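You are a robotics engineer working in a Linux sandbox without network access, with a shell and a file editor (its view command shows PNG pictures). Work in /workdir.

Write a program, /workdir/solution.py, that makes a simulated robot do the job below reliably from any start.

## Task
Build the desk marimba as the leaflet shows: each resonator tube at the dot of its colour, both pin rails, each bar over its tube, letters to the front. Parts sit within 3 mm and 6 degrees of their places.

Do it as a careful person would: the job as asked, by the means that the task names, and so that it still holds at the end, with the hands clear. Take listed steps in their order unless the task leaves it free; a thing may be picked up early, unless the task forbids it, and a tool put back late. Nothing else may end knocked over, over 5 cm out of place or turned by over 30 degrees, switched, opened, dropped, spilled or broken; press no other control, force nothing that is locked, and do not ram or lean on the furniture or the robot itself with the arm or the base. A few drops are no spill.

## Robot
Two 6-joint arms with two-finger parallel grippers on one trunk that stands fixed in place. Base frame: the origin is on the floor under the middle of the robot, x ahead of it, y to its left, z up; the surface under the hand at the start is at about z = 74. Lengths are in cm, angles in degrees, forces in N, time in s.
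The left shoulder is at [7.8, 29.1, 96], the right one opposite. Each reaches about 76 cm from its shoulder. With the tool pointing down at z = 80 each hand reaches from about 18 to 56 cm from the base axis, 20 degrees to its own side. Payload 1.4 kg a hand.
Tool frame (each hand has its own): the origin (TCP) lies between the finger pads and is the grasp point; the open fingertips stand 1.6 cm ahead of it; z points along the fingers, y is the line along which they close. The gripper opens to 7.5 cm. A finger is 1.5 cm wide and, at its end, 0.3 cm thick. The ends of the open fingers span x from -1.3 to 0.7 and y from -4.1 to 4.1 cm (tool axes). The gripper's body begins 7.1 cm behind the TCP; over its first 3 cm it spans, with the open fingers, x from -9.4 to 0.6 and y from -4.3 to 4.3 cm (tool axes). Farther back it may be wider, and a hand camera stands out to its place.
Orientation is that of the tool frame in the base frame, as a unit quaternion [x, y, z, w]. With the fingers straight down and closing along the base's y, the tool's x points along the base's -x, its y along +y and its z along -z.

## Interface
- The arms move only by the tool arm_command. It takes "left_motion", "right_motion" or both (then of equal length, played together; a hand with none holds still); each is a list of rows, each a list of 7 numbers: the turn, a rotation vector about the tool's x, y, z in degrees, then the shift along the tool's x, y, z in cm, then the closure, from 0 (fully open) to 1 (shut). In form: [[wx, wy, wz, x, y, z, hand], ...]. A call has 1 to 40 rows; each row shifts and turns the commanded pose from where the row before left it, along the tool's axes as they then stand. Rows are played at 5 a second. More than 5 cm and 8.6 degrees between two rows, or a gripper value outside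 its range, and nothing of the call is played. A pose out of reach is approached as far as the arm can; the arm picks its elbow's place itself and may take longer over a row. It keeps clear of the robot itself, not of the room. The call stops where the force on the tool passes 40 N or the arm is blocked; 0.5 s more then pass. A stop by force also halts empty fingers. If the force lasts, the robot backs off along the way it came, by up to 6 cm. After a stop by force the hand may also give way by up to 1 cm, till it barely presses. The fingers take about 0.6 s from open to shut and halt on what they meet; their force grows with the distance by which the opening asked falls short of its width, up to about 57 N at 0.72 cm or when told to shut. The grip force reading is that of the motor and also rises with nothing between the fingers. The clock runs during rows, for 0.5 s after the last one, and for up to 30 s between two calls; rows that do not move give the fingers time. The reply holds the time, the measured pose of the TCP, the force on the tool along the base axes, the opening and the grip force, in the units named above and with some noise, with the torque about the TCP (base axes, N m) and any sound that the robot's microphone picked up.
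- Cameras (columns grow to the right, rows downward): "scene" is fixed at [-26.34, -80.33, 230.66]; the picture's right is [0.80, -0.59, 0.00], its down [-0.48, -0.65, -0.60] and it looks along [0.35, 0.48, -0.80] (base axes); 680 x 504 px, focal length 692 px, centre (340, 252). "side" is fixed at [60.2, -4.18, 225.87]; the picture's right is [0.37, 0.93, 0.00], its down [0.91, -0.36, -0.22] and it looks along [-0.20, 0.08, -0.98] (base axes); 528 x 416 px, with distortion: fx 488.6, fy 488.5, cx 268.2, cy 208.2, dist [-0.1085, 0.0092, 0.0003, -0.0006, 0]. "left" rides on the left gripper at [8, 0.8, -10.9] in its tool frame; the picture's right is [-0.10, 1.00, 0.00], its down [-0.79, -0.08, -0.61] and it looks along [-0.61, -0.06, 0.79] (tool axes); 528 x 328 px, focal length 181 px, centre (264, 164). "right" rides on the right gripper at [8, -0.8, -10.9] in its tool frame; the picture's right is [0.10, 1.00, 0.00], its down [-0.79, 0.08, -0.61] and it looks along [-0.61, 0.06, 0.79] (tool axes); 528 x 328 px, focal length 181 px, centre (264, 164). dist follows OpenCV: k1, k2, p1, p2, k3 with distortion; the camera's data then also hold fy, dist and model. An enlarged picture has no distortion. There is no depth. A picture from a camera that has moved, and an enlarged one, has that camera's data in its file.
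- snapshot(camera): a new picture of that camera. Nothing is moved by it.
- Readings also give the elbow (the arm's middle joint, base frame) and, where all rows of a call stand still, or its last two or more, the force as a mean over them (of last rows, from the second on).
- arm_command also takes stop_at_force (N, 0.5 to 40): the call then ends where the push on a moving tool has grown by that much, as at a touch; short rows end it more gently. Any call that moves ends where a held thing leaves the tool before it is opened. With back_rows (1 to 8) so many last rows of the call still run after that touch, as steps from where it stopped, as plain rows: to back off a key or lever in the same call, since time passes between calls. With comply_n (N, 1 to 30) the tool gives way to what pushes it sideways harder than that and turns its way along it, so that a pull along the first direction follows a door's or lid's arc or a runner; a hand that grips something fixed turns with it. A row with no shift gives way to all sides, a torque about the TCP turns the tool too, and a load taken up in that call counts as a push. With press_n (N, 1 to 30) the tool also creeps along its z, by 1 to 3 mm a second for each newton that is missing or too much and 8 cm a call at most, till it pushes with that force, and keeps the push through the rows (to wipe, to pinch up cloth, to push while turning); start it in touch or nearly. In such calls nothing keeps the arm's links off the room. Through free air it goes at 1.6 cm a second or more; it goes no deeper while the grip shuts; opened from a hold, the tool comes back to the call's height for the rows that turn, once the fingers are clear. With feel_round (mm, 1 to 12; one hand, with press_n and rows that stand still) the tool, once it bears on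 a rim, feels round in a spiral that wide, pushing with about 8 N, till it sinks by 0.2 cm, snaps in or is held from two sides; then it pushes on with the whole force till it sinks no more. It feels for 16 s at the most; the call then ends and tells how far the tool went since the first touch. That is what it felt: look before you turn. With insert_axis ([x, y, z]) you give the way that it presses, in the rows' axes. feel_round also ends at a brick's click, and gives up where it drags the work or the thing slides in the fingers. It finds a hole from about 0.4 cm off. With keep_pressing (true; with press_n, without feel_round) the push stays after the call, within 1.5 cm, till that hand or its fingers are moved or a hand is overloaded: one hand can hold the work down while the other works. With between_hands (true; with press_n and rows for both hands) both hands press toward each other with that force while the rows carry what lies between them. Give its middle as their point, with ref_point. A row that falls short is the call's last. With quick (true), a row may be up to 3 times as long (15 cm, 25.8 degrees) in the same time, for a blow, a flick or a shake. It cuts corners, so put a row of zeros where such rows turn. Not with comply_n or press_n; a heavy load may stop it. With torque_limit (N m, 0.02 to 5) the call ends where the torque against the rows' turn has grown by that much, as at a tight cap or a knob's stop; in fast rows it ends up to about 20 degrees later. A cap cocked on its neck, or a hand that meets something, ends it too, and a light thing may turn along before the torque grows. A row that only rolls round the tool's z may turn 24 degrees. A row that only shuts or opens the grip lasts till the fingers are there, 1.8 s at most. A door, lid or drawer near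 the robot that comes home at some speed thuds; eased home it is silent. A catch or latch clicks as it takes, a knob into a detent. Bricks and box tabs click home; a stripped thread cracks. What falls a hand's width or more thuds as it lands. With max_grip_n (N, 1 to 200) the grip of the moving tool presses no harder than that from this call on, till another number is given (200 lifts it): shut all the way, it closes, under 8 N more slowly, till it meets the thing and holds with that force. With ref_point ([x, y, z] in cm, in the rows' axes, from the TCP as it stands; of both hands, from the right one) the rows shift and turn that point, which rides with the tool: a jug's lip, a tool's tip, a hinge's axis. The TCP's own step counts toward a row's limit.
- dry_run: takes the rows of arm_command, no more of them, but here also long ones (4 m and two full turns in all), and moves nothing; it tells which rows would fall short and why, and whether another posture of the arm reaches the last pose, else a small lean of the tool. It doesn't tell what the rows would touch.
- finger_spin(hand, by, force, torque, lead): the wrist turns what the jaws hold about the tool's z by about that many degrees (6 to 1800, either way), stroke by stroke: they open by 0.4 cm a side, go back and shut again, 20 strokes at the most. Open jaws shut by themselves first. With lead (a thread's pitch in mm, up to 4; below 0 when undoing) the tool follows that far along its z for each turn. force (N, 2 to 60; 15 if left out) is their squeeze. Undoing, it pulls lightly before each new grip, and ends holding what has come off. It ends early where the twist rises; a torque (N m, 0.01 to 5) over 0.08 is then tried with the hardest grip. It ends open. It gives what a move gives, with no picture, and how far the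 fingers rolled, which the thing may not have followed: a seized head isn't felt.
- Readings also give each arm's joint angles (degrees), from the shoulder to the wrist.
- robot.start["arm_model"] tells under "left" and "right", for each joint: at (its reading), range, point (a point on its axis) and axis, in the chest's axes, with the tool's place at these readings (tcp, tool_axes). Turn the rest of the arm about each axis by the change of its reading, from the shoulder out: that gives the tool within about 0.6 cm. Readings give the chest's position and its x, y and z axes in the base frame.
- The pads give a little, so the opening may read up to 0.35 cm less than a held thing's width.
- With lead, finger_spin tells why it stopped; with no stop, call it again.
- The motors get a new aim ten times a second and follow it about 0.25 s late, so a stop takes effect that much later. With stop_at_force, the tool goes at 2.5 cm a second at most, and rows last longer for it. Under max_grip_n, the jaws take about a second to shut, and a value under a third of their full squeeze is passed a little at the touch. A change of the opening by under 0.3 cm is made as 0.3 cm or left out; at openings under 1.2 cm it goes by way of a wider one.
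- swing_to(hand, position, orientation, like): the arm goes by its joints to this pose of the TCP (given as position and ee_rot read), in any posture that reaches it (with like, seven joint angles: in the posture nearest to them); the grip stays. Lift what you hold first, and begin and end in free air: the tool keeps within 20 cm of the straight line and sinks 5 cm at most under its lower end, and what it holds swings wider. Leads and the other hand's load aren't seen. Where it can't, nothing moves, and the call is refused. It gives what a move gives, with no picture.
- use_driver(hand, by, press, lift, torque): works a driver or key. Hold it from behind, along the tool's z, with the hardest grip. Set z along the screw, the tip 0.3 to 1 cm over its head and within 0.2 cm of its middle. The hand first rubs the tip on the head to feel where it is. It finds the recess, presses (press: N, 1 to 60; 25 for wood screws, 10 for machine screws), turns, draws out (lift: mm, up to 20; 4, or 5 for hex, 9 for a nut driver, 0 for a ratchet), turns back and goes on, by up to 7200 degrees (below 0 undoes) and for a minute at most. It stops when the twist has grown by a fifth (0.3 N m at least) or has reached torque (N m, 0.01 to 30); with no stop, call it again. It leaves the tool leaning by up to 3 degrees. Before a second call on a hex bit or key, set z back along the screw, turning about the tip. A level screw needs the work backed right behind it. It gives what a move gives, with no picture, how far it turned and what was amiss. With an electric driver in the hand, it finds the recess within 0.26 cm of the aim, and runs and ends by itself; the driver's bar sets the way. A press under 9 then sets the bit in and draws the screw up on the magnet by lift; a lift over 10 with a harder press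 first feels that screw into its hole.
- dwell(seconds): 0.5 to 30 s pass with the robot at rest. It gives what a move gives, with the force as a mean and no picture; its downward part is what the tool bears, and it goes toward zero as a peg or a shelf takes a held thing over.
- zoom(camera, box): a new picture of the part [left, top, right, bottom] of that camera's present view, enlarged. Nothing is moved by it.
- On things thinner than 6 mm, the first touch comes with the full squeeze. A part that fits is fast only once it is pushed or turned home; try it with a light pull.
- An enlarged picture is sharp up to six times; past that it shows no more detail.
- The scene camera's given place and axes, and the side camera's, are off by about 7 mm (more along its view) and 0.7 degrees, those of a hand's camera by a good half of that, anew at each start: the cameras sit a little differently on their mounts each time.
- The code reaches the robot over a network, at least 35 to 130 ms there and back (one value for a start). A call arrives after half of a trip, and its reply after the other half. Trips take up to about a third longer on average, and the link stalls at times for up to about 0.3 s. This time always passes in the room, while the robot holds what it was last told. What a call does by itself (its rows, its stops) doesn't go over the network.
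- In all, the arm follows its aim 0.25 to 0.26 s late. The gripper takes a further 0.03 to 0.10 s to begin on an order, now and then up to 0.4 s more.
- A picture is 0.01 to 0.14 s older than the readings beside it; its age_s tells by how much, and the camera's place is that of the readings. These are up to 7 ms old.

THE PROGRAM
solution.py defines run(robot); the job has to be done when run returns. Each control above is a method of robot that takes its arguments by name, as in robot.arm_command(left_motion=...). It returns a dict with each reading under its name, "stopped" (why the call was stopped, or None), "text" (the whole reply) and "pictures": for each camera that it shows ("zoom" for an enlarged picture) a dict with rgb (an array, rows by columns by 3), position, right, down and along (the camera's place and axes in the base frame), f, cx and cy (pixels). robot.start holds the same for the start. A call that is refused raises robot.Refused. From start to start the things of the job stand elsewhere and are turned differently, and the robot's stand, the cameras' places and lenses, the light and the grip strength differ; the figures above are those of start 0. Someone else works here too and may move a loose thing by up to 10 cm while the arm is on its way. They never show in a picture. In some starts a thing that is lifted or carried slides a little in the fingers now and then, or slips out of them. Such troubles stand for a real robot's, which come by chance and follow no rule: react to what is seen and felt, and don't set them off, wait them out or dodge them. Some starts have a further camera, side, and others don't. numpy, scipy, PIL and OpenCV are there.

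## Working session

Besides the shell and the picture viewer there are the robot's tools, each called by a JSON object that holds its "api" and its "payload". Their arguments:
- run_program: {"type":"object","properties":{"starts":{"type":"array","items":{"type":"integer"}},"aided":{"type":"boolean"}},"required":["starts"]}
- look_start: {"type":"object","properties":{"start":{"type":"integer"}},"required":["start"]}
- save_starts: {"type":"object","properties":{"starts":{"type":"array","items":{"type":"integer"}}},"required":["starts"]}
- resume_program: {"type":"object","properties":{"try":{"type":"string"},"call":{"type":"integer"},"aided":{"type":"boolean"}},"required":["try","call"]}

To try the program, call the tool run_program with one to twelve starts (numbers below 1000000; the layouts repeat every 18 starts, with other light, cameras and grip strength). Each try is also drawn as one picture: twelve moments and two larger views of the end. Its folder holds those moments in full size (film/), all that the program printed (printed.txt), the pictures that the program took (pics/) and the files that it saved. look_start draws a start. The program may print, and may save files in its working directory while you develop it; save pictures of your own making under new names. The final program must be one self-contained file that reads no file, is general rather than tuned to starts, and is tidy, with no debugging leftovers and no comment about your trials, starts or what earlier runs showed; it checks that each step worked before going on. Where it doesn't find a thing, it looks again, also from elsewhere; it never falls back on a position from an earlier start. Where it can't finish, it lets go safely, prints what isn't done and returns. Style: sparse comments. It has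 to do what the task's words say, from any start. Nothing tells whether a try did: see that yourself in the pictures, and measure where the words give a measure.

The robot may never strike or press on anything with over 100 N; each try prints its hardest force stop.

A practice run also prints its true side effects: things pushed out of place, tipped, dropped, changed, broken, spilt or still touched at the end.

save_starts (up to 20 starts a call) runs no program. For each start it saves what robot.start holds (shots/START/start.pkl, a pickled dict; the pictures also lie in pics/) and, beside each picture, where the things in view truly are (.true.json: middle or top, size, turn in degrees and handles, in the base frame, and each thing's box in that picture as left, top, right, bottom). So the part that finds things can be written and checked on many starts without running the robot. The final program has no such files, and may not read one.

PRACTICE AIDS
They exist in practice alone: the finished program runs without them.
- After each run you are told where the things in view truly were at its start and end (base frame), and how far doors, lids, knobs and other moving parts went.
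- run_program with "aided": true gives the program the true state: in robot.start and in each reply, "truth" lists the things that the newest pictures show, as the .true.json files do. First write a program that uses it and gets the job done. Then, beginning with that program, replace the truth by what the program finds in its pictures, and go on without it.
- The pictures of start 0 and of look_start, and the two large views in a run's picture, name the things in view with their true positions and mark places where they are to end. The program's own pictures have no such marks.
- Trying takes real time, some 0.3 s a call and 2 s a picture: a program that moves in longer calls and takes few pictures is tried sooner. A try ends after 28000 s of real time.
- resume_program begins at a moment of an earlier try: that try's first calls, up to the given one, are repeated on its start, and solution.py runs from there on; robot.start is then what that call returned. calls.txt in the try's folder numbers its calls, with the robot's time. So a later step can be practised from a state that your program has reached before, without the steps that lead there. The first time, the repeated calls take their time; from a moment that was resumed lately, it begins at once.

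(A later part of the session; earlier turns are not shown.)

```bash
cd /workdir && cat src/h_job.py
```

```text
# ---------------------------------------------------------------- the job

# Places to look from, for the left hand: x, y, z, yaw and tilt.
LOOKOUTS = [(26, 38, 98, 0, 0), (26, 12, 98, 0, 0), (40, 40, 97, 0, 8), (30, 22, 94, -80, 10),
            (24, 52, 96, 0, -5), (40, 14, 97, -20, 12), (34, 34, 96, 60, 10), (30, 44, 94, -70, 0)]


class Job:
    def __init__(self, robot):
        self.desk = Desk()
        self.arms = [Arm(robot, hand) for hand in HANDS]
        self.mishaps = (Setback, robot.Refused, np.linalg.LinAlgError)
        self.tried, self.source = set(), None

    def park(self, arm):
        if norm(arm.pose[:3, 3] - arm.home[:3, 3]) > 3:
            arm.travel(arm.home, self.desk.ceiling)

    def go_over(self, arm, target):
        for other in self.arms:
            if other is not arm:
                self.park(other)
        arm.travel(target, self.desk.ceiling)

    def search(self, wanted, fallen=False, least=0):
        """Looks from one place after another until all the wanted bodies are seen; returns the others."""
        places = [(arm, rigid(pointing(SIDE[arm.hand] * yaw, tilt), (x, SIDE[arm.hand] * y, z)))
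                  for x, y, z, yaw, tilt in LOOKOUTS for arm in self.arms if not arm.held]
        if wanted[0].pose is not None:
            places.sort(key=lambda place: norm(apply(place[1], (-6, 0, 20))[:2] - wanted[0].centre[:2]))
        for count, (arm, place) in enumerate(places):
            if not wanted and count >= least:
                break
            self.go_over(arm, place)
            if arm.opening < FULL_GAP:
                arm.open_to(FULL_GAP)
            views = arm.look(WHOLE, *HALVES)
            seen = self.desk.observe(arm, views, wanted, fallen)
            wanted = [body for body in wanted if body not in seen]
        return wanted

    def survey(self):
        desk = self.desk
        for arm in self.arms:
            arm.calibrate()
        if desk.frame in self.search([desk.frame, *desk.parts], least=6):
            raise Setback("the frame was not found")
        corners = np.vstack([apply(body.pose, body.shell) for body in desk.known()])
        desk.area = cv2.convexHull(corners[:, :2].astype(np.float32))[:, 0]
        log_map(self)  #dbg

    def sees(self, arm, body, crop=WHOLE):
        """Looks for the body from where the hand is, and once more in more detail if need be."""
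        return any(body in self.desk.observe(arm, arm.look(*crops), [body]) for crops in ([crop], [WHOLE, MIDDLE]))

    def opening_for(self, part, tool):
        """The widest opening that leaves the fingers as much room outside as inside."""
        for extra in (2.4, 1.8, 1.3, 0.9, 0.6):
            if self.desk.room(apply(tool, gripper(part.width + extra)), part).min() > 0.4 * extra:
                return part.width + extra
        return part.width + 0.35

    def pick(self, arm, part, grasp):
        """Takes the part; returns False if it lies so differently that the grasp must be chosen anew."""
        desk, planned = self.desk, part.pose @ grasp
        self.go_over(arm, raised(planned, 7))
        for crop, height in ((WHOLE, 4.0), (WHOLE, 1.8), (MIDDLE, 1.5), (MIDDLE, 1.5)):
            if not self.sees(arm, part, crop):
                raise Setback(f"the {part.name} is not where it was")
            poses = spun(part, [part.pose])[0]
            part.pose = poses[np.argmax((poses @ grasp)[:, :3, 1] @ planned[:3, 1])]
            target = part.pose @ grasp
            change, off = inverse(planned) @ target, (target - arm.pose)[:3, 3]
            log("  pick", height, "off", off, turn_of(inverse(arm.pose) @ target), "change", change[:3, 3], turn_of(change))  #dbg
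            if (norm(change[:3, 3]) > 3.5 or norm(turn_of(change)) > 12
                    or not np.isfinite(strain(desk, arm, part, target, 1.5))):
                return False
            if norm(off[:2]) < 0.3 and -off[2] < 2.4:
                break
            arm.opening = max(self.opening_for(part, target), part.width + 0.8)
            arm.follow([within_reach(arm.hand, raised(target, -off[2])), raised(target, height)], 2)
        arm.follow([target], 1)
        if abs(arm.pose[2, 3] - target[2, 3]) > 0.1:
            arm.follow([target], 1)
        log("  at", (target - arm.pose)[:3, 3], arm.force)  #dbg
        if norm((target - arm.pose)[:3, 3]) > 0.7:
            raise Setback(f"the fingers did not get round the {part.name}")
        arm.shut()
        log("  gap", arm.gap, arm.force)  #dbg
        if not -0.8 < arm.gap - part.width < 0.6:
            raise Setback(f"the fingers missed the {part.name}")
        arm.held, arm.grip, self.source = part, inverse(arm.pose) @ part.pose, part.pose
        arm.grip[1, 3] = inverse(grasp)[1, 3]
        self.lift(arm)
        return True

    def lift(self, arm):
        """Draws the held part out from under the robot's plate if need be, lifts it and sees how it is held."""
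        part, start = arm.held, arm.pose
        shell = apply(part.pose, part.shell)
        out = next((x for x in np.arange(0, 8, 0.5) if clearance(ROBOT_PLATE, shell + (x, 0, 0)).min() > 1.2), 8)
        if out:
            arm.follow([shifted(start, (out, 0, 0.15))], 1)
        arm.follow([within_reach(arm.hand, raised(arm.pose, 3))], 1.5)
        for search in (0.6, 1.2):
            if self.check_grip(arm, arm.look(MIDDLE), (6, 2, 2, 0.15, 0.4, 0.4), search):
                return
        raise Setback(f"the {part.name} is not held as it should be")

    def check_grip(self, arm, views, loose, search):
        part = arm.held
        found = self.desk.refit(views, part, arm.pose @ arm.grip, loose, search)
        d = inverse(arm.pose @ arm.grip) @ found.pose  #dbg
        log("   grip %.2f/%d" % (found.quality, found.count), turn_of(d), d[:3, 3])  #dbg
        if found.quality > 0.5:
            part.pose, arm.grip = found.pose, inverse(arm.pose) @ found.pose
        return found.quality > 0.5

    def release(self, arm):
        part = arm.held
        arm.open_to(self.opening_for(part, arm.pose))
        arm.follow([raised(arm.pose, 2), within_reach(arm.hand, raised(arm.pose, 5))], 1.5)

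    def put_down(self, arm, stop):
        part = arm.held
        self.go_over(arm, stop @ inverse(arm.grip))
        for height in (2.0, 0.0):
            views = arm.look(WHOLE)
            self.desk.observe(arm, views)
            self.check_grip(arm, views, (6, 2, 2, 0.1, 0.5, 0.5), 0.8)
            target = stop @ inverse(arm.grip)
            over = within_reach(arm.hand, raised(target, (arm.pose - target)[2, 3]))
            arm.follow([over, raised(target, height)], 0.8 + height)
        log("  put", show(part.pose), arm.force)  #dbg
        self.release(arm)
        self.desk.observe(arm, arm.look(WHOLE), [part])

    def offsets(self, arm, seat):
        """Looks; returns how far each foot of the held part is from its seat, in the frame's axes."""
        desk, part = self.desk, arm.held
        views = arm.look(MIDDLE)
        if not (self.check_grip(arm, views, (2, 0.5, 0.5, 0.04, 0.2, 0.2), 0.4)
                or self.check_grip(arm, views, (12, 2, 2, 0.1, 1, 1), 1.4)):
            raise Setback(f"the {part.name} has shifted in the fingers")
        found = desk.refit(views, desk.frame, desk.frame.pose, (1, 1, 1, 0.3, 0.3, 0.3), 0.5)
        if found.quality < 0.5:
            found = desk.track(views, desk.frame) or desk.detect(views, desk.frame)
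        if not found:
            raise Setback("the frame is out of sight")
        desk.move(desk.frame, found.pose)
        off = apply(inverse(found.pose) @ part.pose, part.feet) - apply(seat, part.feet)
        log("  offsets %.2f/%d" % (found.quality, found.count), *(off - part.entry * UP), turn_of(inverse(seat) @ inverse(found.pose) @ part.pose), arm.force)  #dbg
        return off

    def insert(self, arm, goal):
        """Lowers the held part into its seat by sight; where it meets something, it lifts and aims anew."""
        desk, part = self.desk, arm.held
        seat = inverse(desk.frame.pose) @ goal
        self.go_over(arm, raised(goal, part.entry + 3) @ inverse(arm.grip))
        if not self.sees(arm, desk.frame):
            raise Setback("the frame is not where it was")

        nudges = [np.zeros(2), np.zeros(2), *ring(0, 0, 0, 1.3 * part.play, 4)[[0, 2, 1, 3], :2]]
        aim, waits, free = part.entry + 1.3, 0, arm.force[2]
        for _ in range(50):
            target = desk.frame.pose @ shifted(seat, (*nudges[0], aim)) @ inverse(arm.grip)
            if reach_margin(arm.hand, target) < -2:
                raise Setback(f"the place of the {part.name} is out of reach")
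            if aim > part.entry:
                arm.settle(target, apply(arm.grip, part.feet), 0.8 * part.play if aim < part.entry + 0.5 else 0.5)
            else:
                arm.follow([target], 0.7)
            off = self.offsets(arm, seat)
            height = off[:, 2].max()
            blocked = aim < part.entry and (height > aim + 0.45 or arm.force[2] > free + 9)
            if height < (0.95 if blocked else 0.35):
                return self.release(arm)
            if blocked:
                log("  BLOCKED")  #dbg
                arm.follow([within_reach(arm.hand, raised(arm.pose, 1.0 + height - aim), -2)], 1.2)
                aim, waits = height + 0.35 if height < part.entry - 1 else part.entry + 0.3, 0
                if len(nudges) == 1:
                    break
                nudges.pop(0)
            elif aim > part.entry and waits < 4 and (height > part.entry + 0.7
                                                     or norm(off[:, :2] - nudges[0]).max() > part.play):
                aim, waits = part.entry + 0.3, waits + 1
            else:
                aim = max(0.1, height - (1.0 if height > part.entry - 0.6 else 1.6))
        raise Setback(f"the {part.name} does not go in")

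    def inspect(self, arm, parts, *crops):
        """Sees which of the parts sit in their places."""
        views = arm.look(*crops)
        found = self.desk.track(views, self.desk.frame) or self.desk.detect(views, self.desk.frame)
        if found:
            self.desk.move(self.desk.frame, found.pose)
            for part in parts:
                sits = self.desk.sits(views, part)
                part.seated = part.seated if sits is None else sits
            self.desk.move(self.desk.frame, grounded(found.pose, found.spread))

    def review(self, parts):
        """Inspects the parts from in front of the whole frame."""
        frame = self.desk.frame.pose
        arm = self.arms[int(frame[1, 3] < 0)]
        yaw = wrap(2 * heading(frame[:3, 1])) / 2
        self.go_over(arm, rigid(pointing(yaw, 16), frame[:3, 3] + turn(0, 0, yaw) @ (-7, 0, 25)))
        arm.open_to(FULL_GAP)
        self.inspect(arm, parts, WHOLE, *HALVES)

    def withdraw(self, arm):
        """Ends a failed step with the hand empty and clear."""
        for attempt in range(4):
            try:
                if arm.held and attempt < 3:
                    arm.travel(arm.pose, self.desk.ceiling)
                    stop = None if attempt else Route(self.desk, self.arms, arm.held).destination(arm, False)[0]
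                    self.put_down(arm, self.source if stop is None else stop)
                elif arm.opening == 0:
                    arm.open_to(arm.gap + 0.8)
                return arm.travel(arm.pose, self.desk.ceiling)
            except self.mishaps as mishap:
                print(f"While letting go: {mishap}")

    def fit_part(self, part):
        failed, lost = [], part.pose is None or part in self.tried
        self.tried.add(part)
        for _ in range(12):
            arm = None
            try:
                if lost and part.pose is not None and self.desk.near_seat(part):
                    self.review([part])
                if part.seated or len(failed) > 4 or lost and self.search([part], fallen=True):
                    return
                lost = False
                route = Route(self.desk, self.arms, part)
                arm, part.pose, grasp = route.first_grasp(failed)
                tool = part.pose @ grasp
                if not self.pick(arm, part, grasp):
                    continue
                goal, final = route.destination(arm, True)
                if final:
                    self.insert(arm, goal)
                    self.inspect(arm, [part], MIDDLE)
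                    lost = not part.seated
                elif goal is None:
                    raise Setback("it cannot be taken anywhere as it is held")
                else:
                    self.put_down(arm, goal)
            except self.mishaps as mishap:
                print(f"{part.name}: {mishap}")
                lost = True
                if not arm:
                    return
                failed.append((arm, tool))
                self.withdraw(arm)

    def build(self):
        self.survey()
        desk = self.desk
        rails = sorted(desk.rails, key=lambda rail: -(desk.frame.pose @ rail.seat)[0, 3])
        if all(rail.pose is not None for rail in rails):
            rails[0].pose, rails[1].pose = sorted((rail.pose for rail in rails), key=lambda pose: -pose[0, 3])
        for step in (desk.tubes, rails, desk.bars):
            if step[0].name.split()[1] not in KINDS: continue  #dbg
            for _ in range(3):
                for part in step:
                    if not part.seated:
                        log("=====", part.name)  #dbg
                        self.fit_part(part)
                        log("=====", part.name, "seated" if part.seated else "FAILED")  #dbg
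                self.review([part for part in step if part.seated])
                if all(part.seated for part in step):
                    break
            else:
                raise Setback("a step of the leaflet could not be finished")

    def finish(self):
        for arm in sorted(self.arms, key=lambda arm: not arm.held):
            try:
                if arm.opening == 0:
                    self.withdraw(arm)
                self.park(arm)
            except Exception as error:
                print(f"The {arm.hand} hand is not parked: {error}")


def run(robot):
    job = Job(robot)
    try:
        job.build()
    except Exception as error:
        print(f"Stopped: {error}")
        log(traceback.format_exc())  #dbg
    job.finish()
    undone = [part.name for part in job.desk.parts if not part.seated]
    print("Not in place: " + ", ".join(undone) if undone else "The marimba is built.")
```

```bash
cd /workdir && cat dev/build.py dev/debug.py dev/lg && python3 dev/build.py && wc solution.py && df -h /workdir | tail -1 && du -sh runs
```

```text
import glob,sys,re
src=''.join(open(f).read().rstrip('\n')+'\n\n\n' for f in sorted(glob.glob('/workdir/src/*.py'))).rstrip('\n')+'\n'
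if 'final' in sys.argv:
    src=''.join(l for l in src.splitlines(True) if not l.rstrip().endswith('#dbg'))
else:
    src+=open('/workdir/dev/debug.py').read()+'KINDS=%r\n'%([a for a in sys.argv[1:] if not a.endswith('.py')] or ['tube','rail','bar'],)
    for a in sys.argv[1:]:
        if a.endswith('.py'): src+=open(a).read()
open('/workdir/solution.py','w').write(src); compile(src,'s','exec'); print(src.count('\n'),'lines')


# ================= development only
import pickle, time, traceback, builtins
np.set_printoptions(precision=2, suppress=True, linewidth=250)
_T0 = time.time(); _LOG = None; _REC = None; FITS = []
def log(*a):
    if _LOG: builtins.print("%4d %4.0fs" % (len(_REC.rec), time.time() - _T0), *a, file=_LOG, flush=True)
def print(*a):
    log("!!", *a); builtins.print(*a)
def show(p):
    R = p[:3, :3] @ DOWNWARD if p[2, 2] < -.3 else p[:3, :3]
    y, r, t = Rotation.from_matrix(R).as_euler("ZXY", degrees=True)
    return "(%.1f %.1f %.1f y%.0f t%.0f r%.0f)" % (*p[:3, 3], y, -t, r)
def log_map(job):
    log("map", *(f"{b.name} {show(b.pose)};" for b in job.desk.known()))
def note_fit(views, body, bodies, others, found):
    FITS.append(dict(call=len(_REC.rec), name=body.name, views=[(v.number, v.pose, v.white, v.hidden) for v in views],
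                     bodies=[(_KEY(s), p) for s, p in bodies], others=[(_KEY(s), p) for s, p in others], pose=found.pose, q=found.quality, n=found.count))
def _KEY(s): return (len(s), int(s[0].material), int(s[1].material))
_view_init = View.__init__
def _vi(self, picture, pose, white, hidden=()):
    _view_init(self, picture, pose, white, hidden); self.number = picture.get("number"); self.white = white
    self.hidden = [cv2.convexHull(np.clip(self.project(c), -1e4, 1e4).astype(np.int32)) for c in hidden]
View.__init__ = _vi
class Recorder:
    def __init__(s, robot):
        s.r = robot; s.start = robot.start; s.Refused = robot.Refused; s.rec = []; s.npic = 0
    def __getattr__(s, name):
        def f(**k):
            r = getattr(s.r, name)(**k)
            keep = {a: b for a, b in r.items() if a != "pictures"}; keep["pictures"] = {}
            for c, p in (r.get("pictures") or {}).items():
                p["number"] = s.npic; s.npic += 1; keep["pictures"][c] = {a: b for a, b in p.items() if a != "rgb"}
            s.rec.append((name, k, keep))
            for line in r["text"].splitlines():
                if any(w in line.lower() for w in ("sound", "heard", "thud", "short", "stop")): log("TEXT", line[:250])
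            return r
        return f
_run = run
def run(robot):
    global _LOG, _REC
    _LOG = open("log.txt", "w"); _REC = Recorder(robot)
    try:
        _run(_REC)
    except Exception:
        print(traceback.format_exc()[-700:])
    finally:
        pickle.dump((robot.start, _REC.rec), open("rec.pkl", "wb")); pickle.dump(FITS, open("fits.pkl", "wb"))
        log("cpu", time.process_time())
#!/bin/bash
# lg RUN_START from to [width] [pattern]
n=$(printf %03d ${1%_*}); awk -v a=$2 -v b=$3 '$1>=a && $1<=b' /workdir/runs/${n}_start${1#*_}/log.txt | grep -E "${5:-.}" | sed -E 's/^ *([0-9]+) +[0-9]+s +/\1 /; s/ +/ /g; s/\[ /[/g; s/ \]/]/g; s/([[ -])0\./\1./g' | cut -c1-${4:-150}
1459 lines
 1459  8792 71898 solution.py
/dev/vda        252G  2.3G   79G   3% /
485M	runs
```

{"api": "run_program", "payload": {"starts": [0,1,5,7,12,17]}}

```text
start 0: the program ran to its end; ended at 1187 s after 792 calls; force stops 4, the hardest at 65 N; side effects: none; picture: runs/013_start0/film.png
truly, at the start (base frame, cm): marimba frame middle [44.8, 10.1, 78.9], turned 86.0 degrees; resonator tube middle [17.8, 45.5, 77.7], turned -97.0 degrees; tone bar middle [39.0, -20.8, 74.7], turned -90.0 degrees; resonator tube middle [32.1, -14.3, 77.2], turned -78.0 degrees; tone bar middle [38.1, 40.0, 74.7], turned -89.0 degrees; resonator tube middle [23.5, 33.5, 76.8], turned -90.0 degrees; tone bar middle [42.7, 45.8, 74.7], turned -88.0 degrees; resonator tube middle [30.9, -30.7, 76.6], turned -103.0 degrees; tone bar middle [39.7, -38.0, 74.7], turned -97.0 degrees; resonator tube middle [21.6, 53.2, 76.3], turned -123.0 degrees; tone bar middle [45.3, -14.0, 74.7], turned -84.0 degrees; resonator tube middle [20.8, -16.0, 76.0], turned -78.0 degrees;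 tone bar middle [43.2, 55.6, 74.7], turned -77.0 degrees; resonator tube middle [25.9, 45.8, 75.7], turned -69.0 degrees; tone bar middle [35.2, 34.6, 74.7], turned -90.0 degrees; resonator tube middle [19.5, -24.7, 75.6], turned -95.0 degrees
truly, at the end (base frame, cm): marimba frame middle [44.8, 10.1, 78.9], turned 86.0 degrees; resonator tube middle [43.9, -4.1, 79.1], turned 107.0 degrees; tone bar middle [39.0, -20.8, 74.7], turned -90.0 degrees; resonator tube middle [44.2, -0.1, 79.6], turned -115.0 degrees; tone bar middle [38.1, 40.0, 74.7], turned -89.0 degrees; resonator tube middle [44.4, 4.0, 80.0], turned 130.0 degrees; tone bar middle [42.7, 45.8, 74.7], turned -88.0 degrees; resonator tube middle [44.6, 8.2, 80.1], turned -57.0 degrees; tone bar middle [39.7, -38.0, 74.7], turned -97.0 degrees; resonator tube middle [45.0, 12.3, 80.5], turned 82.0 degrees; tone bar middle [45.3, -14.0, 74.7], turned -84.0 degrees; resonator tube middle [45.2, 16.2, 80.8], turned -8.0 degrees; tone bar middle [43.2, 55.6, 74.7], turned -77.0 degrees; resonator tube middle [45.5, 20.4, 81.0], turned -58.0 degrees; tone bar middle [35.2, 34.6, 74.7], turned -90.0 degrees; resonator tube middle [45.7, 24.5, 81.2], turned -177.0 degrees
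orange tube: the orange tube is not where it was
green tube: the right arm was stopped: stopped in row 1 (right hand): the held thing left the tool; the commanded pose is now the measured one
green tube: the green tube does not go in
blue tube: the blue tube is not where it was
pink tube: the pink tube is not where it was
rear rail: the right arm was stopped: stopped in row 6 (right hand): the arm was blocked (arm near the robot's body); the commanded pose is now the measured one
rear rail: the left arm was stopped: stopped in row 5 (left hand): the arm was blocked (arm near the robot's body); the commanded pose is now the measured one
rear rail: the left arm was stopped: stopped in row 5 (left hand): the arm was blocked (arm near the robot's body); the commanded pose is now the measured one
rear rail: the right arm was stopped: stopped in row 6 (right hand): the force on the tool passed its limit at 47 N (the readings are from after the stop) (hand on the robot's body); the commanded pose is now the measured one
rear rail: no way to take the rear rail to its place
rear rail: the right arm was stopped: stopped in row 6 (right hand): the force on the tool passed its limit at 60 N (the readings are from after the stop) (hand on the robot's body); the commanded pose is now the measured one
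rear rail: the left arm was stopped: stopped in row 5 (left hand): the arm was blocked (arm near the robot's body); the commanded pose is now the measured one
rear rail: the right arm was stopped: stopped in row 7 (right hand): the force on the tool passed its limit at 44 N (the readings are from after the stop) (hand on the robot's body); the commanded pose is now the measured one
rear rail: no way to take the rear rail to its place
rear rail: the right arm was stopped: stopped in row 6 (right hand): the force on the tool passed its limit at 65 N (the readings are from after the stop) (hand on the robot's body); the commanded pose is now the measured one
rear rail: no way to take the rear rail to its place
Stopped: a step of the leaflet could not be finished
Not in place: rear rail, red bar, orange bar, yellow bar, green bar, teal bar, blue bar, purple bar, pink bar

start 1: the program ran to its end; ended at 1020 s after 732 calls; force stops 0; side effects: none; picture: runs/013_start1/film.png
truly, at the start (base frame, cm): marimba frame middle [47.0, 4.7, 78.9], turned -93.0 degrees; resonator tube middle [34.9, 47.9, 77.7], turned -92.0 degrees; tone bar middle [45.9, -26.4, 74.7], turned -86.0 degrees; resonator tube middle [22.9, -17.6, 77.2], turned -100.0 degrees; tone bar middle [46.2, 33.7, 74.7], turned -89.0 degrees; resonator tube middle [25.4, 28.5, 76.8], turned -107.0 degrees; tone bar middle [47.2, 41.1, 74.7], turned -90.0 degrees; resonator tube middle [23.8, -41.7, 76.6], turned -65.0 degrees; tone bar middle [44.8, -41.0, 74.7], turned -79.0 degrees; resonator tube middle [30.8, 40.6, 76.3], turned -75.0 degrees; tone bar middle [44.2, -18.5, 74.7], turned -95.0 degrees; resonator tube middle [31.2, -21.3, 76.0], turned -74.0 degrees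; tone bar middle [48.3, 48.2, 74.7], turned -87.0 degrees; resonator tube middle [32.7, 28.0, 75.7], turned -100.0 degrees; tone bar middle [44.5, 28.5, 74.7], turned -90.0 degrees; resonator tube middle [26.8, -34.7, 75.6], turned -102.0 degrees
truly, at the end (base frame, cm): marimba frame middle [47.0, 4.7, 78.9], turned -93.0 degrees; resonator tube middle [47.7, 19.2, 79.1], turned 161.0 degrees; tone bar middle [47.7, 19.2, 84.4], turned -93.0 degrees; resonator tube middle [47.4, 15.0, 79.6], turned -119.0 degrees; tone bar middle [47.5, 15.1, 84.4], turned -93.0 degrees; resonator tube middle [47.3, 10.9, 80.0], turned -168.0 degrees; tone bar middle [47.3, 11.0, 84.4], turned -93.0 degrees; resonator tube middle [47.0, 6.7, 80.1], turned 81.0 degrees; tone bar middle [47.0, 6.9, 84.4], turned -93.0 degrees; resonator tube middle [46.8, 2.6, 80.5], turned -32.0 degrees; tone bar middle [46.8, 2.8, 84.4], turned -93.0 degrees; resonator tube middle [46.6, -1.5, 80.8], turned -168.0 degrees; tone bar middle [46.7, -1.3, 84.4], turned -93.0 degrees; tone bar middle [46.5, -5.4, 84.4], turned -93.0 degrees; resonator tube middle [46.3, -9.7, 81.2], turned -17.0 degrees; tone bar middle [46.3, -9.5, 84.4], turned -92.0 degrees
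orange tube: the orange tube is not where it was
rear rail: the frame is not where it was
The marimba is built.

start 5: the program ran to its end; ended at 1602 s after 1087 calls; force stops 0; side effects: none; picture: runs/013_start5/film.png
truly, at the start (base frame, cm): marimba frame middle [48.3, 10.9, 78.9], turned -96.0 degrees; resonator tube middle [31.4, 45.6, 77.7], turned -111.0 degrees; tone bar middle [48.6, -22.0, 74.7], turned -88.0 degrees; resonator tube middle [32.6, -20.2, 77.2], turned -103.0 degrees; tone bar middle [47.4, 40.2, 74.7], turned -88.0 degrees; resonator tube middle [29.8, 32.9, 76.8], turned -65.0 degrees; tone bar middle [47.5, 46.8, 74.7], turned -86.0 degrees; resonator tube middle [44.1, -38.4, 76.6], turned -113.0 degrees; tone bar middle [61.0, -37.0, 74.7], turned -92.0 degrees; resonator tube middle [34.0, 54.8, 76.3], turned -109.0 degrees; tone bar middle [47.5, -14.6, 74.7], turned 86.0 degrees; resonator tube middle [33.5, -14.5, 76.0], turned -90.0 degrees; tone bar middle [55.6, 56.8, 74.7], turned -97.0 degrees; resonator tube middle [31.0, 39.3, 75.7], turned -83.0 degrees; tone bar middle [49.9, 34.1, 74.7], turned -94.0 degrees; resonator tube middle [30.5, -29.5, 75.6], turned -95.0 degrees
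truly, at the end (base frame, cm): marimba frame middle [48.3, 10.9, 78.9], turned -96.0 degrees; resonator tube middle [49.9, 25.1, 79.1], turned -54.0 degrees; tone bar middle [49.8, 25.2, 84.4], turned -96.0 degrees; resonator tube middle [49.4, 21.2, 79.6], turned -110.0 degrees; tone bar middle [47.4, 40.2, 74.7], turned -88.0 degrees; resonator tube middle [49.0, 17.1, 80.0], turned -162.0 degrees; tone bar middle [49.0, 17.1, 84.4], turned -96.0 degrees; resonator tube middle [48.5, 13.0, 80.1], turned -71.0 degrees; tone bar middle [48.6, 13.1, 84.4], turned -96.0 degrees; resonator tube middle [48.1, 8.9, 80.5], turned 142.0 degrees; tone bar middle [48.2, 9.0, 84.4], turned -96.0 degrees; tone bar middle [47.8, 4.9, 84.4], turned -96.0 degrees; resonator tube middle [47.2, 0.7, 81.0], turned -177.0 degrees; tone bar middle [47.3, 0.8, 84.4], turned -96.0 degrees; resonator tube middle [46.9, -3.3, 81.2], turned 18.0 degrees; tone bar middle [46.9, -3.2, 84.4], turned -96.0 degrees
orange tube: the orange tube has shifted in the fingers
green tube: the frame is not where it was
teal bar: the teal bar is not where it was
Stopped: a step of the leaflet could not be finished
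Not in place: orange bar

start 7: the program ran to its end; ended at 96 s after 64 calls; force stops 0; side effects: none; picture: runs/013_start7/film.png
truly, at the start (base frame, cm): marimba frame middle [37.7, 1.0, 78.9], turned -90.0 degrees; resonator tube middle [23.0, 37.0, 77.7], turned -105.0 degrees; tone bar middle [47.7, -30.3, 74.7], turned -95.0 degrees; resonator tube middle [29.6, -30.0, 77.2], turned -83.0 degrees; tone bar middle [45.9, 28.9, 74.7], turned -91.0 degrees; resonator tube middle [22.2, 23.5, 76.8], turned -102.0 degrees; tone bar middle [38.8, 35.4, 74.7], turned -88.0 degrees; resonator tube middle [22.3, -44.4, 76.6], turned -77.0 degrees; tone bar middle [36.6, -44.2, 74.7], turned -99.0 degrees; resonator tube middle [19.3, 45.9, 76.3], turned -60.0 degrees; tone bar middle [36.7, -22.9, 74.7], turned -89.0 degrees; resonator tube middle [18.5, -24.2, 76.0], turned -95.0 degrees; tone bar middle [41.1, 46.4, 74.7], turned -122.0 degrees; resonator tube middle [24.6, 30.2, 75.7], turned -125.0 degrees; tone bar middle [38.6, 23.3, 74.7], turned -91.0 degrees; resonator tube middle [21.1, -38.1, 75.6], turned -65.0 degrees
truly, at the end (base frame, cm): marimba frame middle [37.7, 1.0, 78.9], turned -90.0 degrees; resonator tube middle [23.0, 37.0, 77.7], turned -105.0 degrees; tone bar middle [47.7, -30.3, 74.7], turned -95.0 degrees; resonator tube middle [29.6, -30.0, 77.2], turned -83.0 degrees; tone bar middle [45.9, 28.9, 74.7], turned -91.0 degrees; resonator tube middle [22.2, 23.5, 76.8], turned -102.0 degrees; tone bar middle [38.8, 35.4, 74.7], turned -88.0 degrees; resonator tube middle [22.3, -44.4, 76.6], turned -77.0 degrees; tone bar middle [36.6, -44.2, 74.7], turned -99.0 degrees; resonator tube middle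 [19.3, 45.9, 76.3], turned -60.0 degrees; tone bar middle [36.7, -22.9, 74.7], turned -89.0 degrees; resonator tube middle [18.5, -24.2, 76.0], turned -95.0 degrees; tone bar middle [41.1, 46.4, 74.7], turned -122.0 degrees; resonator tube middle [24.6, 30.2, 75.7], turned -125.0 degrees; tone bar middle [38.6, 23.3, 74.7], turned -91.0 degrees; resonator tube middle [21.1, -38.1, 75.6], turned -65.0 degrees
Stopped: the left arm was stopped: stopped in row 7 (left hand): the arm was blocked (forearm on something outside); the commanded pose is now the measured one
Not in place: red tube, orange tube, yellow tube, green tube, teal tube, blue tube, purple tube, pink tube, rear rail, front rail, red bar, orange bar, yellow bar, green bar, teal bar, blue bar, purple bar, pink bar

start 12: the program ran to its end; ended at 1096 s after 826 calls; force stops 0; side effects: none; picture: runs/013_start12/film.png
truly, at the start (base frame, cm): marimba frame middle [47.9, -0.7, 78.9], turned -87.0 degrees; resonator tube middle [23.9, 36.3, 77.7], turned -86.0 degrees; tone bar middle [45.5, -31.1, 74.7], turned -85.0 degrees; resonator tube middle [23.0, -22.6, 77.2], turned -80.0 degrees; tone bar middle [44.3, 29.7, 74.7], turned -93.0 degrees; resonator tube middle [30.0, 22.8, 76.8], turned -70.0 degrees; tone bar middle [42.7, 35.8, 74.7], turned -91.0 degrees; resonator tube middle [33.4, -44.5, 76.6], turned -70.0 degrees; tone bar middle [47.6, -45.3, 74.7], turned -103.0 degrees; resonator tube middle [32.3, 42.2, 76.3], turned -79.0 degrees; tone bar middle [50.0, -23.3, 74.7], turned -89.0 degrees; resonator tube middle [35.4, -20.7, 76.0], turned -106.0 degrees; tone bar middle [45.9, 43.7, 74.7], turned -86.0 degrees; resonator tube middle [26.7,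 29.5, 75.7], turned -114.0 degrees; tone bar middle [48.6, 23.8, 74.7], turned -93.0 degrees; resonator tube middle [30.4, -38.0, 75.6], turned -83.0 degrees
truly, at the end (base frame, cm): marimba frame middle [47.9, -0.7, 78.9], turned -87.0 degrees; resonator tube middle [47.1, 13.7, 79.1], turned -113.0 degrees; tone bar middle [47.2, 13.8, 84.4], turned -87.0 degrees; resonator tube middle [47.4, 9.6, 79.6], turned -106.0 degrees; tone bar middle [47.5, 9.7, 84.4], turned -87.0 degrees; resonator tube middle [47.6, 5.5, 80.0], turned 25.0 degrees; tone bar middle [47.6, 5.6, 84.4], turned -87.0 degrees; resonator tube middle [47.9, 1.5, 80.1], turned 53.0 degrees; tone bar middle [47.8, 1.5, 84.4], turned -87.0 degrees; resonator tube middle [48.0, -2.6, 80.5], turned -146.0 degrees; tone bar middle [48.0, -2.6, 84.4], turned -86.0 degrees; resonator tube middle [48.4, -6.7, 80.8], turned 117.0 degrees; tone bar middle [48.3, -6.9, 84.4], turned -87.0 degrees; resonator tube middle [48.5, -11.0, 81.0], turned -95.0 degrees; tone bar middle [43.9, 27.6, 74.7], turned 80.0 degrees; resonator tube middle [48.6, -15.1, 81.2], turned 20.0 degrees
orange tube: the orange tube has shifted in the fingers
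teal bar: no way to take the teal bar to its place
purple bar: the purple bar slipped out
purple bar: no way to take the purple bar to its place
teal bar: no way to take the teal bar to its place
purple bar: no way to take the purple bar to its place
teal bar: the fingers did not get round the teal bar
purple bar: no way to take the purple bar to its place
Stopped: a step of the leaflet could not be finished
Not in place: purple bar

start 17: the program ran to its end; ended at 86 s after 64 calls; force stops 0; side effects: none; picture: runs/013_start17/film.png
truly, at the start (base frame, cm): marimba frame middle [48.8, -5.3, 78.9], turned -92.0 degrees; resonator tube middle [30.4, 31.7, 77.7], turned -93.0 degrees; tone bar middle [48.6, -35.4, 74.7], turned -96.0 degrees; resonator tube middle [33.3, -36.3, 77.2], turned -53.0 degrees; tone bar middle [53.4, 24.2, 74.7], turned -88.0 degrees; resonator tube middle [35.5, 18.4, 76.8], turned -67.0 degrees; tone bar middle [50.2, 31.2, 74.7], turned -92.0 degrees; resonator tube middle [39.7, -54.3, 76.6], turned -77.0 degrees; tone bar middle [57.4, -51.5, 74.7], turned -106.0 degrees; resonator tube middle [35.7, 39.6, 76.3], turned -69.0 degrees; tone bar middle [50.0, -27.7, 74.7], turned -91.0 degrees; resonator tube middle [36.9, -27.3, 76.0], turned -88.0 degrees; tone bar middle [56.1, 41.0, 74.7], turned -64.0 degrees; resonator tube middle [27.5, 23.2, 75.7], turned -91.0 degrees; tone bar middle [49.6, 17.3, 74.7], turned -93.0 degrees; resonator tube middle [34.8, -42.4, 75.6], turned -91.0 degrees
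truly, at the end (base frame, cm): marimba frame middle [48.8, -5.3, 78.9], turned -92.0 degrees; resonator tube middle [30.4, 31.7, 77.7], turned -93.0 degrees; tone bar middle [48.6, -35.4, 74.7], turned -96.0 degrees; resonator tube middle [33.3, -36.3, 77.2], turned -53.0 degrees; tone bar middle [53.4, 24.2, 74.7], turned -88.0 degrees; resonator tube middle [35.5, 18.4, 76.8], turned -67.0 degrees; tone bar middle [50.2, 31.2, 74.7], turned -92.0 degrees; resonator tube middle [39.7, -54.3, 76.6], turned -77.0 degrees; tone bar middle [57.4, -51.5, 74.7], turned -106.0 degrees; resonator tube middle [35.7, 39.6, 76.3], turned -69.0 degrees; tone bar middle [50.0, -27.7, 74.7], turned -91.0 degrees; resonator tube middle [36.9, -27.3, 76.0], turned -88.0 degrees; tone bar middle [56.1, 41.0, 74.7], turned -64.0 degrees; resonator tube middle [27.5, 23.2, 75.7], turned -91.0 degrees; tone bar middle [49.6, 17.3, 74.7], turned -93.0 degrees; resonator tube middle [34.8, -42.4, 75.6], turned -91.0 degrees
Stopped: the left arm was stopped: stopped in row 7 (left hand): the arm was blocked (forearm on something outside); the commanded pose is now the measured one
Not in place: red tube, orange tube, yellow tube, green tube, teal tube, blue tube, purple tube, pink tube, rear rail, front rail, red bar, orange bar, yellow bar, green bar, teal bar, blue bar, purple bar, pink bar
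```

```bash
cd /workdir && dev/lg 13_7 0 70 330; echo; dev/lg 13_17 20 70 330
```

```text
1 travel left (33.5 38.0 98.0 y-0 t30 r0) off [-.24 .06 .02] [19. -14. 119. 47. -9. 16.]
4 travel left (29.8 38.0 98.0 y-0 t15 r0) off [.49 -.09 -.1] [19. -9. 113. 61. -6. 18.]
7 travel left (23.0 38.0 98.0 y-0 t-12 r0) off [-.02 .13 .11] [18. 1. 107. 84. 4. 18.]
10 travel left (26.0 38.0 98.0 y-0 t-0 r0) off [-.4 .14 .11] [18. -3. 108. 77. 1. 18.]
12 mount left 7.5 [-.08 .16 -.] [152.5 152.5 138.]
13 travel right (33.5 -38.0 98.0 y-0 t30 r0) off [-.25 -.1 -.05] [-19. -14. 119. 47. 9. -16.]
16 travel right (29.8 -38.0 98.0 y-0 t15 r0) off [.5 .1 -.05] [-19. -9. 112. 61. 6. -19.]
19 travel right (23.0 -38.0 98.0 y-0 t-12 r0) off [. -.11 .08] [-18. 1. 107. 84. -4. -18.]
22 travel right (26.0 -38.0 98.0 y-0 t-0 r0) off [-.38 -.14 .05] [-18. -3. 108. 76. -1. -18.]
24 mount right 7.5 [.05 .02 -.29] [176. 183.5 171.]
25 travel left (26.0 38.0 98.0 y-0 t-0 r0) off [.04 .05 -.08] [18. -3. 108. 75. . 18.]
28 missed orange tube
28 missed yellow tube
28 missed green tube
28 missed blue tube
28 missed pink tube
28 missed rear rail
28 missed front rail
28 missed red bar
28 missed orange bar
28 missed green bar
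28 missed teal bar
28 missed purple bar
28 missed pink bar
28 observe left level [-.39 -1.07 -.66] | frame .90/764 [.32 .34 .08] | red tube .78/113 [-.59 .08 -.34] | teal tube .76/84 [1.77 .48 .05] | purple tube .73/76 [.52 .51 -.35] | yellow bar .97/226 [.08 . .04] | blue bar .89/131 [.52 -.06 .1]
29 travel right (26.0 -38.0 98.0 y-0 t-0 r0) off [. . -.02] [-18. -3. 108. 75. -. -18.]
32 missed yellow tube
32 missed front rail
32 missed red bar
32 missed orange bar
32 missed purple bar
32 observe right level [-.98 -2.51 -.61] | frame .90/616 [-.4 -.04 .08] | orange tube .75/71 [-.16 1.22 -.44] | green tube .74/80 [-.56 .29 -.03] | blue tube .76/96 [.28 1.82 -.26] | pink tube .74/79 [1.23 2.43 -.11] | rear rail .90/690 [-.68 .28 .46] | green bar .79/113 [.66 -.31 .3] | teal bar .75/111 [.41 .8 -.45] | pink bar 
33 travel left (26.0 12.0 98.0 y-0 t-0 r0) off [.07 -.22 .27] [-36. 6. 99. 74. -1. -36.]
36 missed front rail
36 missed red bar
36 missed orange bar
36 missed purple bar
36 observe left level [-1.34 .01 .15] | frame .92/1088 [.6 .45 .04] | rear rail .81/1064 [1.02 .76 .44] | purple tube .76/104 [.81 .15 -.19] | red tube .77/130 [-.25 .54 -.07] | yellow bar .98/221 [.22 -.39 .01] | yellow tube .77/96 [1.14 -. -.41]
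37 travel left (26.0 38.0 98.0 y-0 t-0 r0) off [-.35 .04 -.05] [19. -5. 111. 73. -. 17.]
38 travel right (26.0 -12.0 98.0 y-0 t-0 r0) off [.1 .1 .21] [36. 5. 100. 73. . 36.]
41 missed blue tube
41 missed pink tube
41 missed front rail
41 missed red bar
41 missed orange bar
41 missed purple bar
41 observe right level [1.24 .03 .36] | frame .86/1073 [-.12 -.14 -.02] | rear rail .90/985 [-.43 .12 .15] | orange tube .76/94 [.33 .41 -.75] | teal bar .79/150 [.94 -1.47 .23]
42 travel right (26.0 -38.0 98.0 y-0 t-0 r0) off [-.34 .02 .09] [-18. -7. 112. 72. -1. -17.]
43 travel left (40.0 40.0 97.0 y-0 t8 r0) off [.15 -.06 .12] [16. 20. 84. 68. -3. 17.]
46 missed front rail
46 missed red bar
46 missed orange bar
46 observe left level [.11 .15 .3] | yellow bar .90/245 [-.69 -.51 -.12] | blue bar .99/297 [.25 -.35 .04] | frame .93/650 [.03 .18 .02] | purple bar .98/268 [.9 -.48 -.08]
47 travel left (26.0 38.0 98.0 y-0 t-0 r0) off [.35 -.4 -.25] [18. -4. 110. 72. -1. 17.]
48 travel right (40.0 -40.0 97.0 y-0 t8 r0) off [.04 .1 .08] [-15. 18. 86. 65. 2. -16.]
51 missed front rail
51 missed orange bar
51 observe right level [.36 -.68 .3] | pink bar .99/275 [2.58 -.94 -.15] | green bar .83/204 [-.49 .23 .2] | frame .88/646 [-.07 .18 .03] | teal bar .99/265 [-1.34 -1.75 -.22] | red bar .96/255 [.09 -.75 -.16]
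52 travel right (26.0 -38.0 98.0 y-0 t-0 r0) off [.43 .31 -.04] [-18. -6. 111. 71. 1. -17.]
53 travel left (30.0 22.0 94.0 y-80 t10 r0) off [-.62 .31 .16] [-21. -5. 118. 61. -9. 58.]
56 missed front rail
56 observe left level [-.57 .16 .27] | frame .93/592 [-.02 .2 .05] | yellow tube .73/107 [.61 -.35 -.48] | rear rail .84/302 [1.31 -2.15 .52] | purple bar .92/329 [.78 -.43 -.07] | orange bar .99/324 [1. -.1 -.05]
57 travel left (26.0 38.0 98.0 y-0 t-0 r0) off [.61 -.12 -.28] [18. -4. 110. 72. -2. 20.]
58 travel right (30.0 -22.0 94.0 y80 t10 r0) off [-.56 -.35 -.13] [21. -6. 120. 60. 8. -58.]
61 missed rear rail
61 missed front rail
61 observe right level [.89 -.55 .27] | frame .86/408 [.01 .36 .03] | orange tube .75/68 [-1.13 .52 -.13] | blue tube .79/110 [-.95 .52 -.06] | teal bar .98/383 [-.24 -.51 -.01] | red bar 1.00/232 [-.46 .11 .02]
62 travel right (26.0 -38.0 98.0 y-0 t-0 r0) off [.61 .1 -.16] [-18. -5. 111. 71. 1. -20.]
63 TEXT stops so far: 1
63 TEXT stopped in row 7 (left hand): the arm was blocked (forearm on something outside); the commanded pose is now the measured one
63 !! Stopped: the left arm was stopped: stopped in row 7 (left hand): the arm was blocked (forearm on something outside); the commanded pose is now the measured one
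63 Traceback (most recent call last):
64 TEXT stops so far: 1
64 travel left (26.0 38.0 98.0 y-0 t-0 r0) off [.15 .17 -.11] [19. -4. 110. 73. -. 19.]
64 !! Not in place: red tube, orange tube, yellow tube, green tube, teal tube, blue tube, purple tube, pink tube, rear rail, front rail, red bar, orange bar, yellow bar, green bar, teal bar, blue bar, purple bar, pink bar
64 cpu 36.059913033

22 travel right (26.0 -38.0 98.0 y-0 t-0 r0) off [-.22 -.18 .07] [-18. -3. 107. 76. -1. -18.]
24 mount right 7.5 [-.31 .07 .37] [149. 156. 143.25]
25 travel left (26.0 38.0 98.0 y-0 t-0 r0) off [-.04 .07 -.06] [18. -3. 108. 75. . 18.]
28 missed frame
28 missed orange tube
28 missed green tube
28 missed blue tube
28 missed pink tube
28 missed front rail
28 missed red bar
28 missed orange bar
28 missed yellow bar
28 missed green bar
28 missed teal bar
28 missed blue bar
28 missed purple bar
28 missed pink bar
28 observe left level [-.59 -.02 -1.2] | red tube .74/69 [1.74 .52 -.21] | yellow tube .71/68 [2.39 1.78 -.11] | teal tube .73/88 [1.05 .03 .05] | purple tube .73/74 [2.15 .16 -.29] | rear rail .82/503 [.98 -.51 .48]
29 travel right (26.0 -38.0 98.0 y-0 t-0 r0) off [-.05 -.06 .07] [-18. -3. 108. 76. . -18.]
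32 missed red bar
32 missed orange bar
32 missed yellow bar
32 missed green bar
32 missed teal bar
32 missed blue bar
32 missed purple bar
32 observe right level [-.26 -.14 -.32] | rear rail .94/729 [-.85 .09 .28] | frame .85/262 [-.44 -.34 .09] | orange tube .77/110 [-.66 .44 -.79] | green tube .71/47 [.79 .67 -.3] | blue tube .71/27 [.45 -.62 -.17] | pink tube .73/58 [-.07 .53 -.51] | front rail .93/610 [-.79 .22 .33] | pink bar .78/88 [-1.3 -1.3 -.32]
33 travel left (26.0 12.0 98.0 y-0 t-0 r0) off [.05 -.03 .21] [-36. 7. 99. 74. -. -36.]
36 missed red bar
36 missed orange bar
36 missed yellow bar
36 missed green bar
36 missed teal bar
36 missed blue bar
36 missed purple bar
36 observe left level [-2.08 -.21 .59] | rear rail .74/745 [1.09 .09 .2] | yellow tube .73/55 [.86 .71 -.89] | frame .77/312 [.58 .36 .08] | front rail .94/661 [.81 -.11 .3] | purple tube .74/75 [1.89 -.55 -.45] | red tube .75/94 [.19 .32 -.4]
37 travel left (26.0 38.0 98.0 y-0 t-0 r0) off [-.37 -.15 -.07] [18. -4. 111. 73. -. 17.]
38 travel right (26.0 -12.0 98.0 y-0 t-0 r0) off [.16 .23 -.06] [37. 6. 98. 74. -. 36.]
41 missed red bar
41 missed orange bar
41 missed yellow bar
41 missed green bar
41 missed teal bar
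41 missed blue bar
41 missed purple bar
41 observe right level [.92 -.05 .19] | rear rail .97/850 [-.32 -.37 .04] | frame .77/304 [-.2 .14 -.03] | front rail .96/654 [-.46 -.11 .13] | blue tube .73/67 [.36 .43 -.72] | orange tube .74/89 [.64 .74 -.53]
42 travel right (26.0 -38.0 98.0 y-0 t-0 r0) off [-.31 -.07 .11] [-18. -4. 109. 75. -1. -17.]
43 travel left (40.0 40.0 97.0 y-0 t8 r0) off [.06 .06 .01] [16. 20. 84. 68. -3. 17.]
46 missed red bar
46 missed orange bar
46 missed yellow bar
46 missed green bar
46 missed teal bar
46 missed blue bar
46 observe left level [.43 -1.04 .17] | red tube .71/50 [.4 -.13 -.09] | teal tube .78/128 [-.33 -1.5 -.06] | yellow tube .76/111 [1.94 .82 -.4] | frame .91/665 [.54 .51 .02] | front rail .72/355 [-.01 .1 .5] | purple bar .90/204 [.29 -.03 .07]
47 travel left (26.0 38.0 98.0 y-0 t-0 r0) off [.4 -.25 -.01] [19. -3. 110. 73. -2. 18.]
48 travel right (40.0 -40.0 97.0 y-0 t8 r0) off [. -.01 .05] [-15. 20. 83. 69. 2. -16.]
51 missed orange bar
51 missed yellow bar
51 missed blue bar
51 observe right level [-.02 -1.19 -.34] | orange tube .77/75 [.68 .44 -.04] | pink tube .77/110 [-1.14 .3 -.09] | frame .95/992 [-.34 .61 .06] | pink bar .98/165 [.1 .11 .17] | green tube .77/109 [-.3 .6 -.11] | blue tube .78/104 [.07 .66 -.22] | red bar .98/300 [.75 .08 .12] | green bar .73/81 [-.15 .25 -.04] | teal bar .92/18
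52 travel right (26.0 -38.0 98.0 y-0 t-0 r0) off [.16 .38 -.09] [-18. -4. 109. 74. 1. -17.]
53 travel left (30.0 22.0 94.0 y-80 t10 r0) off [-.47 .29 -.09] [-21. -4. 118. 61. -8. 58.]
56 missed front rail
56 missed blue bar
56 observe left level [-.3 -1.57 .29] | yellow tube .77/88 [.87 1.01 -.41] | purple tube .80/129 [.08 .68 -.18] | frame .89/201 [.1 .67 .26] | rear rail .71/462 [2.25 1.8 .18] | purple bar .90/234 [.16 .18 .1] | orange bar .84/328 [.01 -.16 -.09] | yellow bar .98/246 [.33 .14 .1]
57 travel left (26.0 38.0 98.0 y-0 t-0 r0) off [.39 -.1 -.2] [18. -3. 110. 72. -2. 20.]
58 travel right (30.0 -22.0 94.0 y80 t10 r0) off [-.55 -.18 -.16] [22. -4. 117. 62. 8. -58.]
61 missed rear rail
61 missed blue bar
61 observe right level [.81 -.52 .] | frame .94/608 [-.21 .06 .01] | front rail .92/468 [-.86 .16 .3] | blue tube .79/97 [-.41 -1.1 -.27] | teal bar .93/335 [4.64 -.91 -.24]
62 travel right (26.0 -38.0 98.0 y-0 t-0 r0) off [.54 .05 -.17] [-18. -3. 109. 74. 1. -20.]
63 TEXT stops so far: 1
63 TEXT stopped in row 7 (left hand): the arm was blocked (forearm on something outside); the commanded pose is now the measured one
63 !! Stopped: the left arm was stopped: stopped in row 7 (left hand): the arm was blocked (forearm on something outside); the commanded pose is now the measured one
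63 Traceback (most recent call last):
64 TEXT stops so far: 1
64 travel left (26.0 38.0 98.0 y-0 t-0 r0) off [.14 .2 .07] [19. -3. 110. 73. -. 18.]
64 !! Not in place: red tube, orange tube, yellow tube, green tube, teal tube, blue tube, purple tube, pink tube, rear rail, front rail, red bar, orange bar, yellow bar, green bar, teal bar, blue bar, purple bar, pink bar
64 cpu 27.815254164
```

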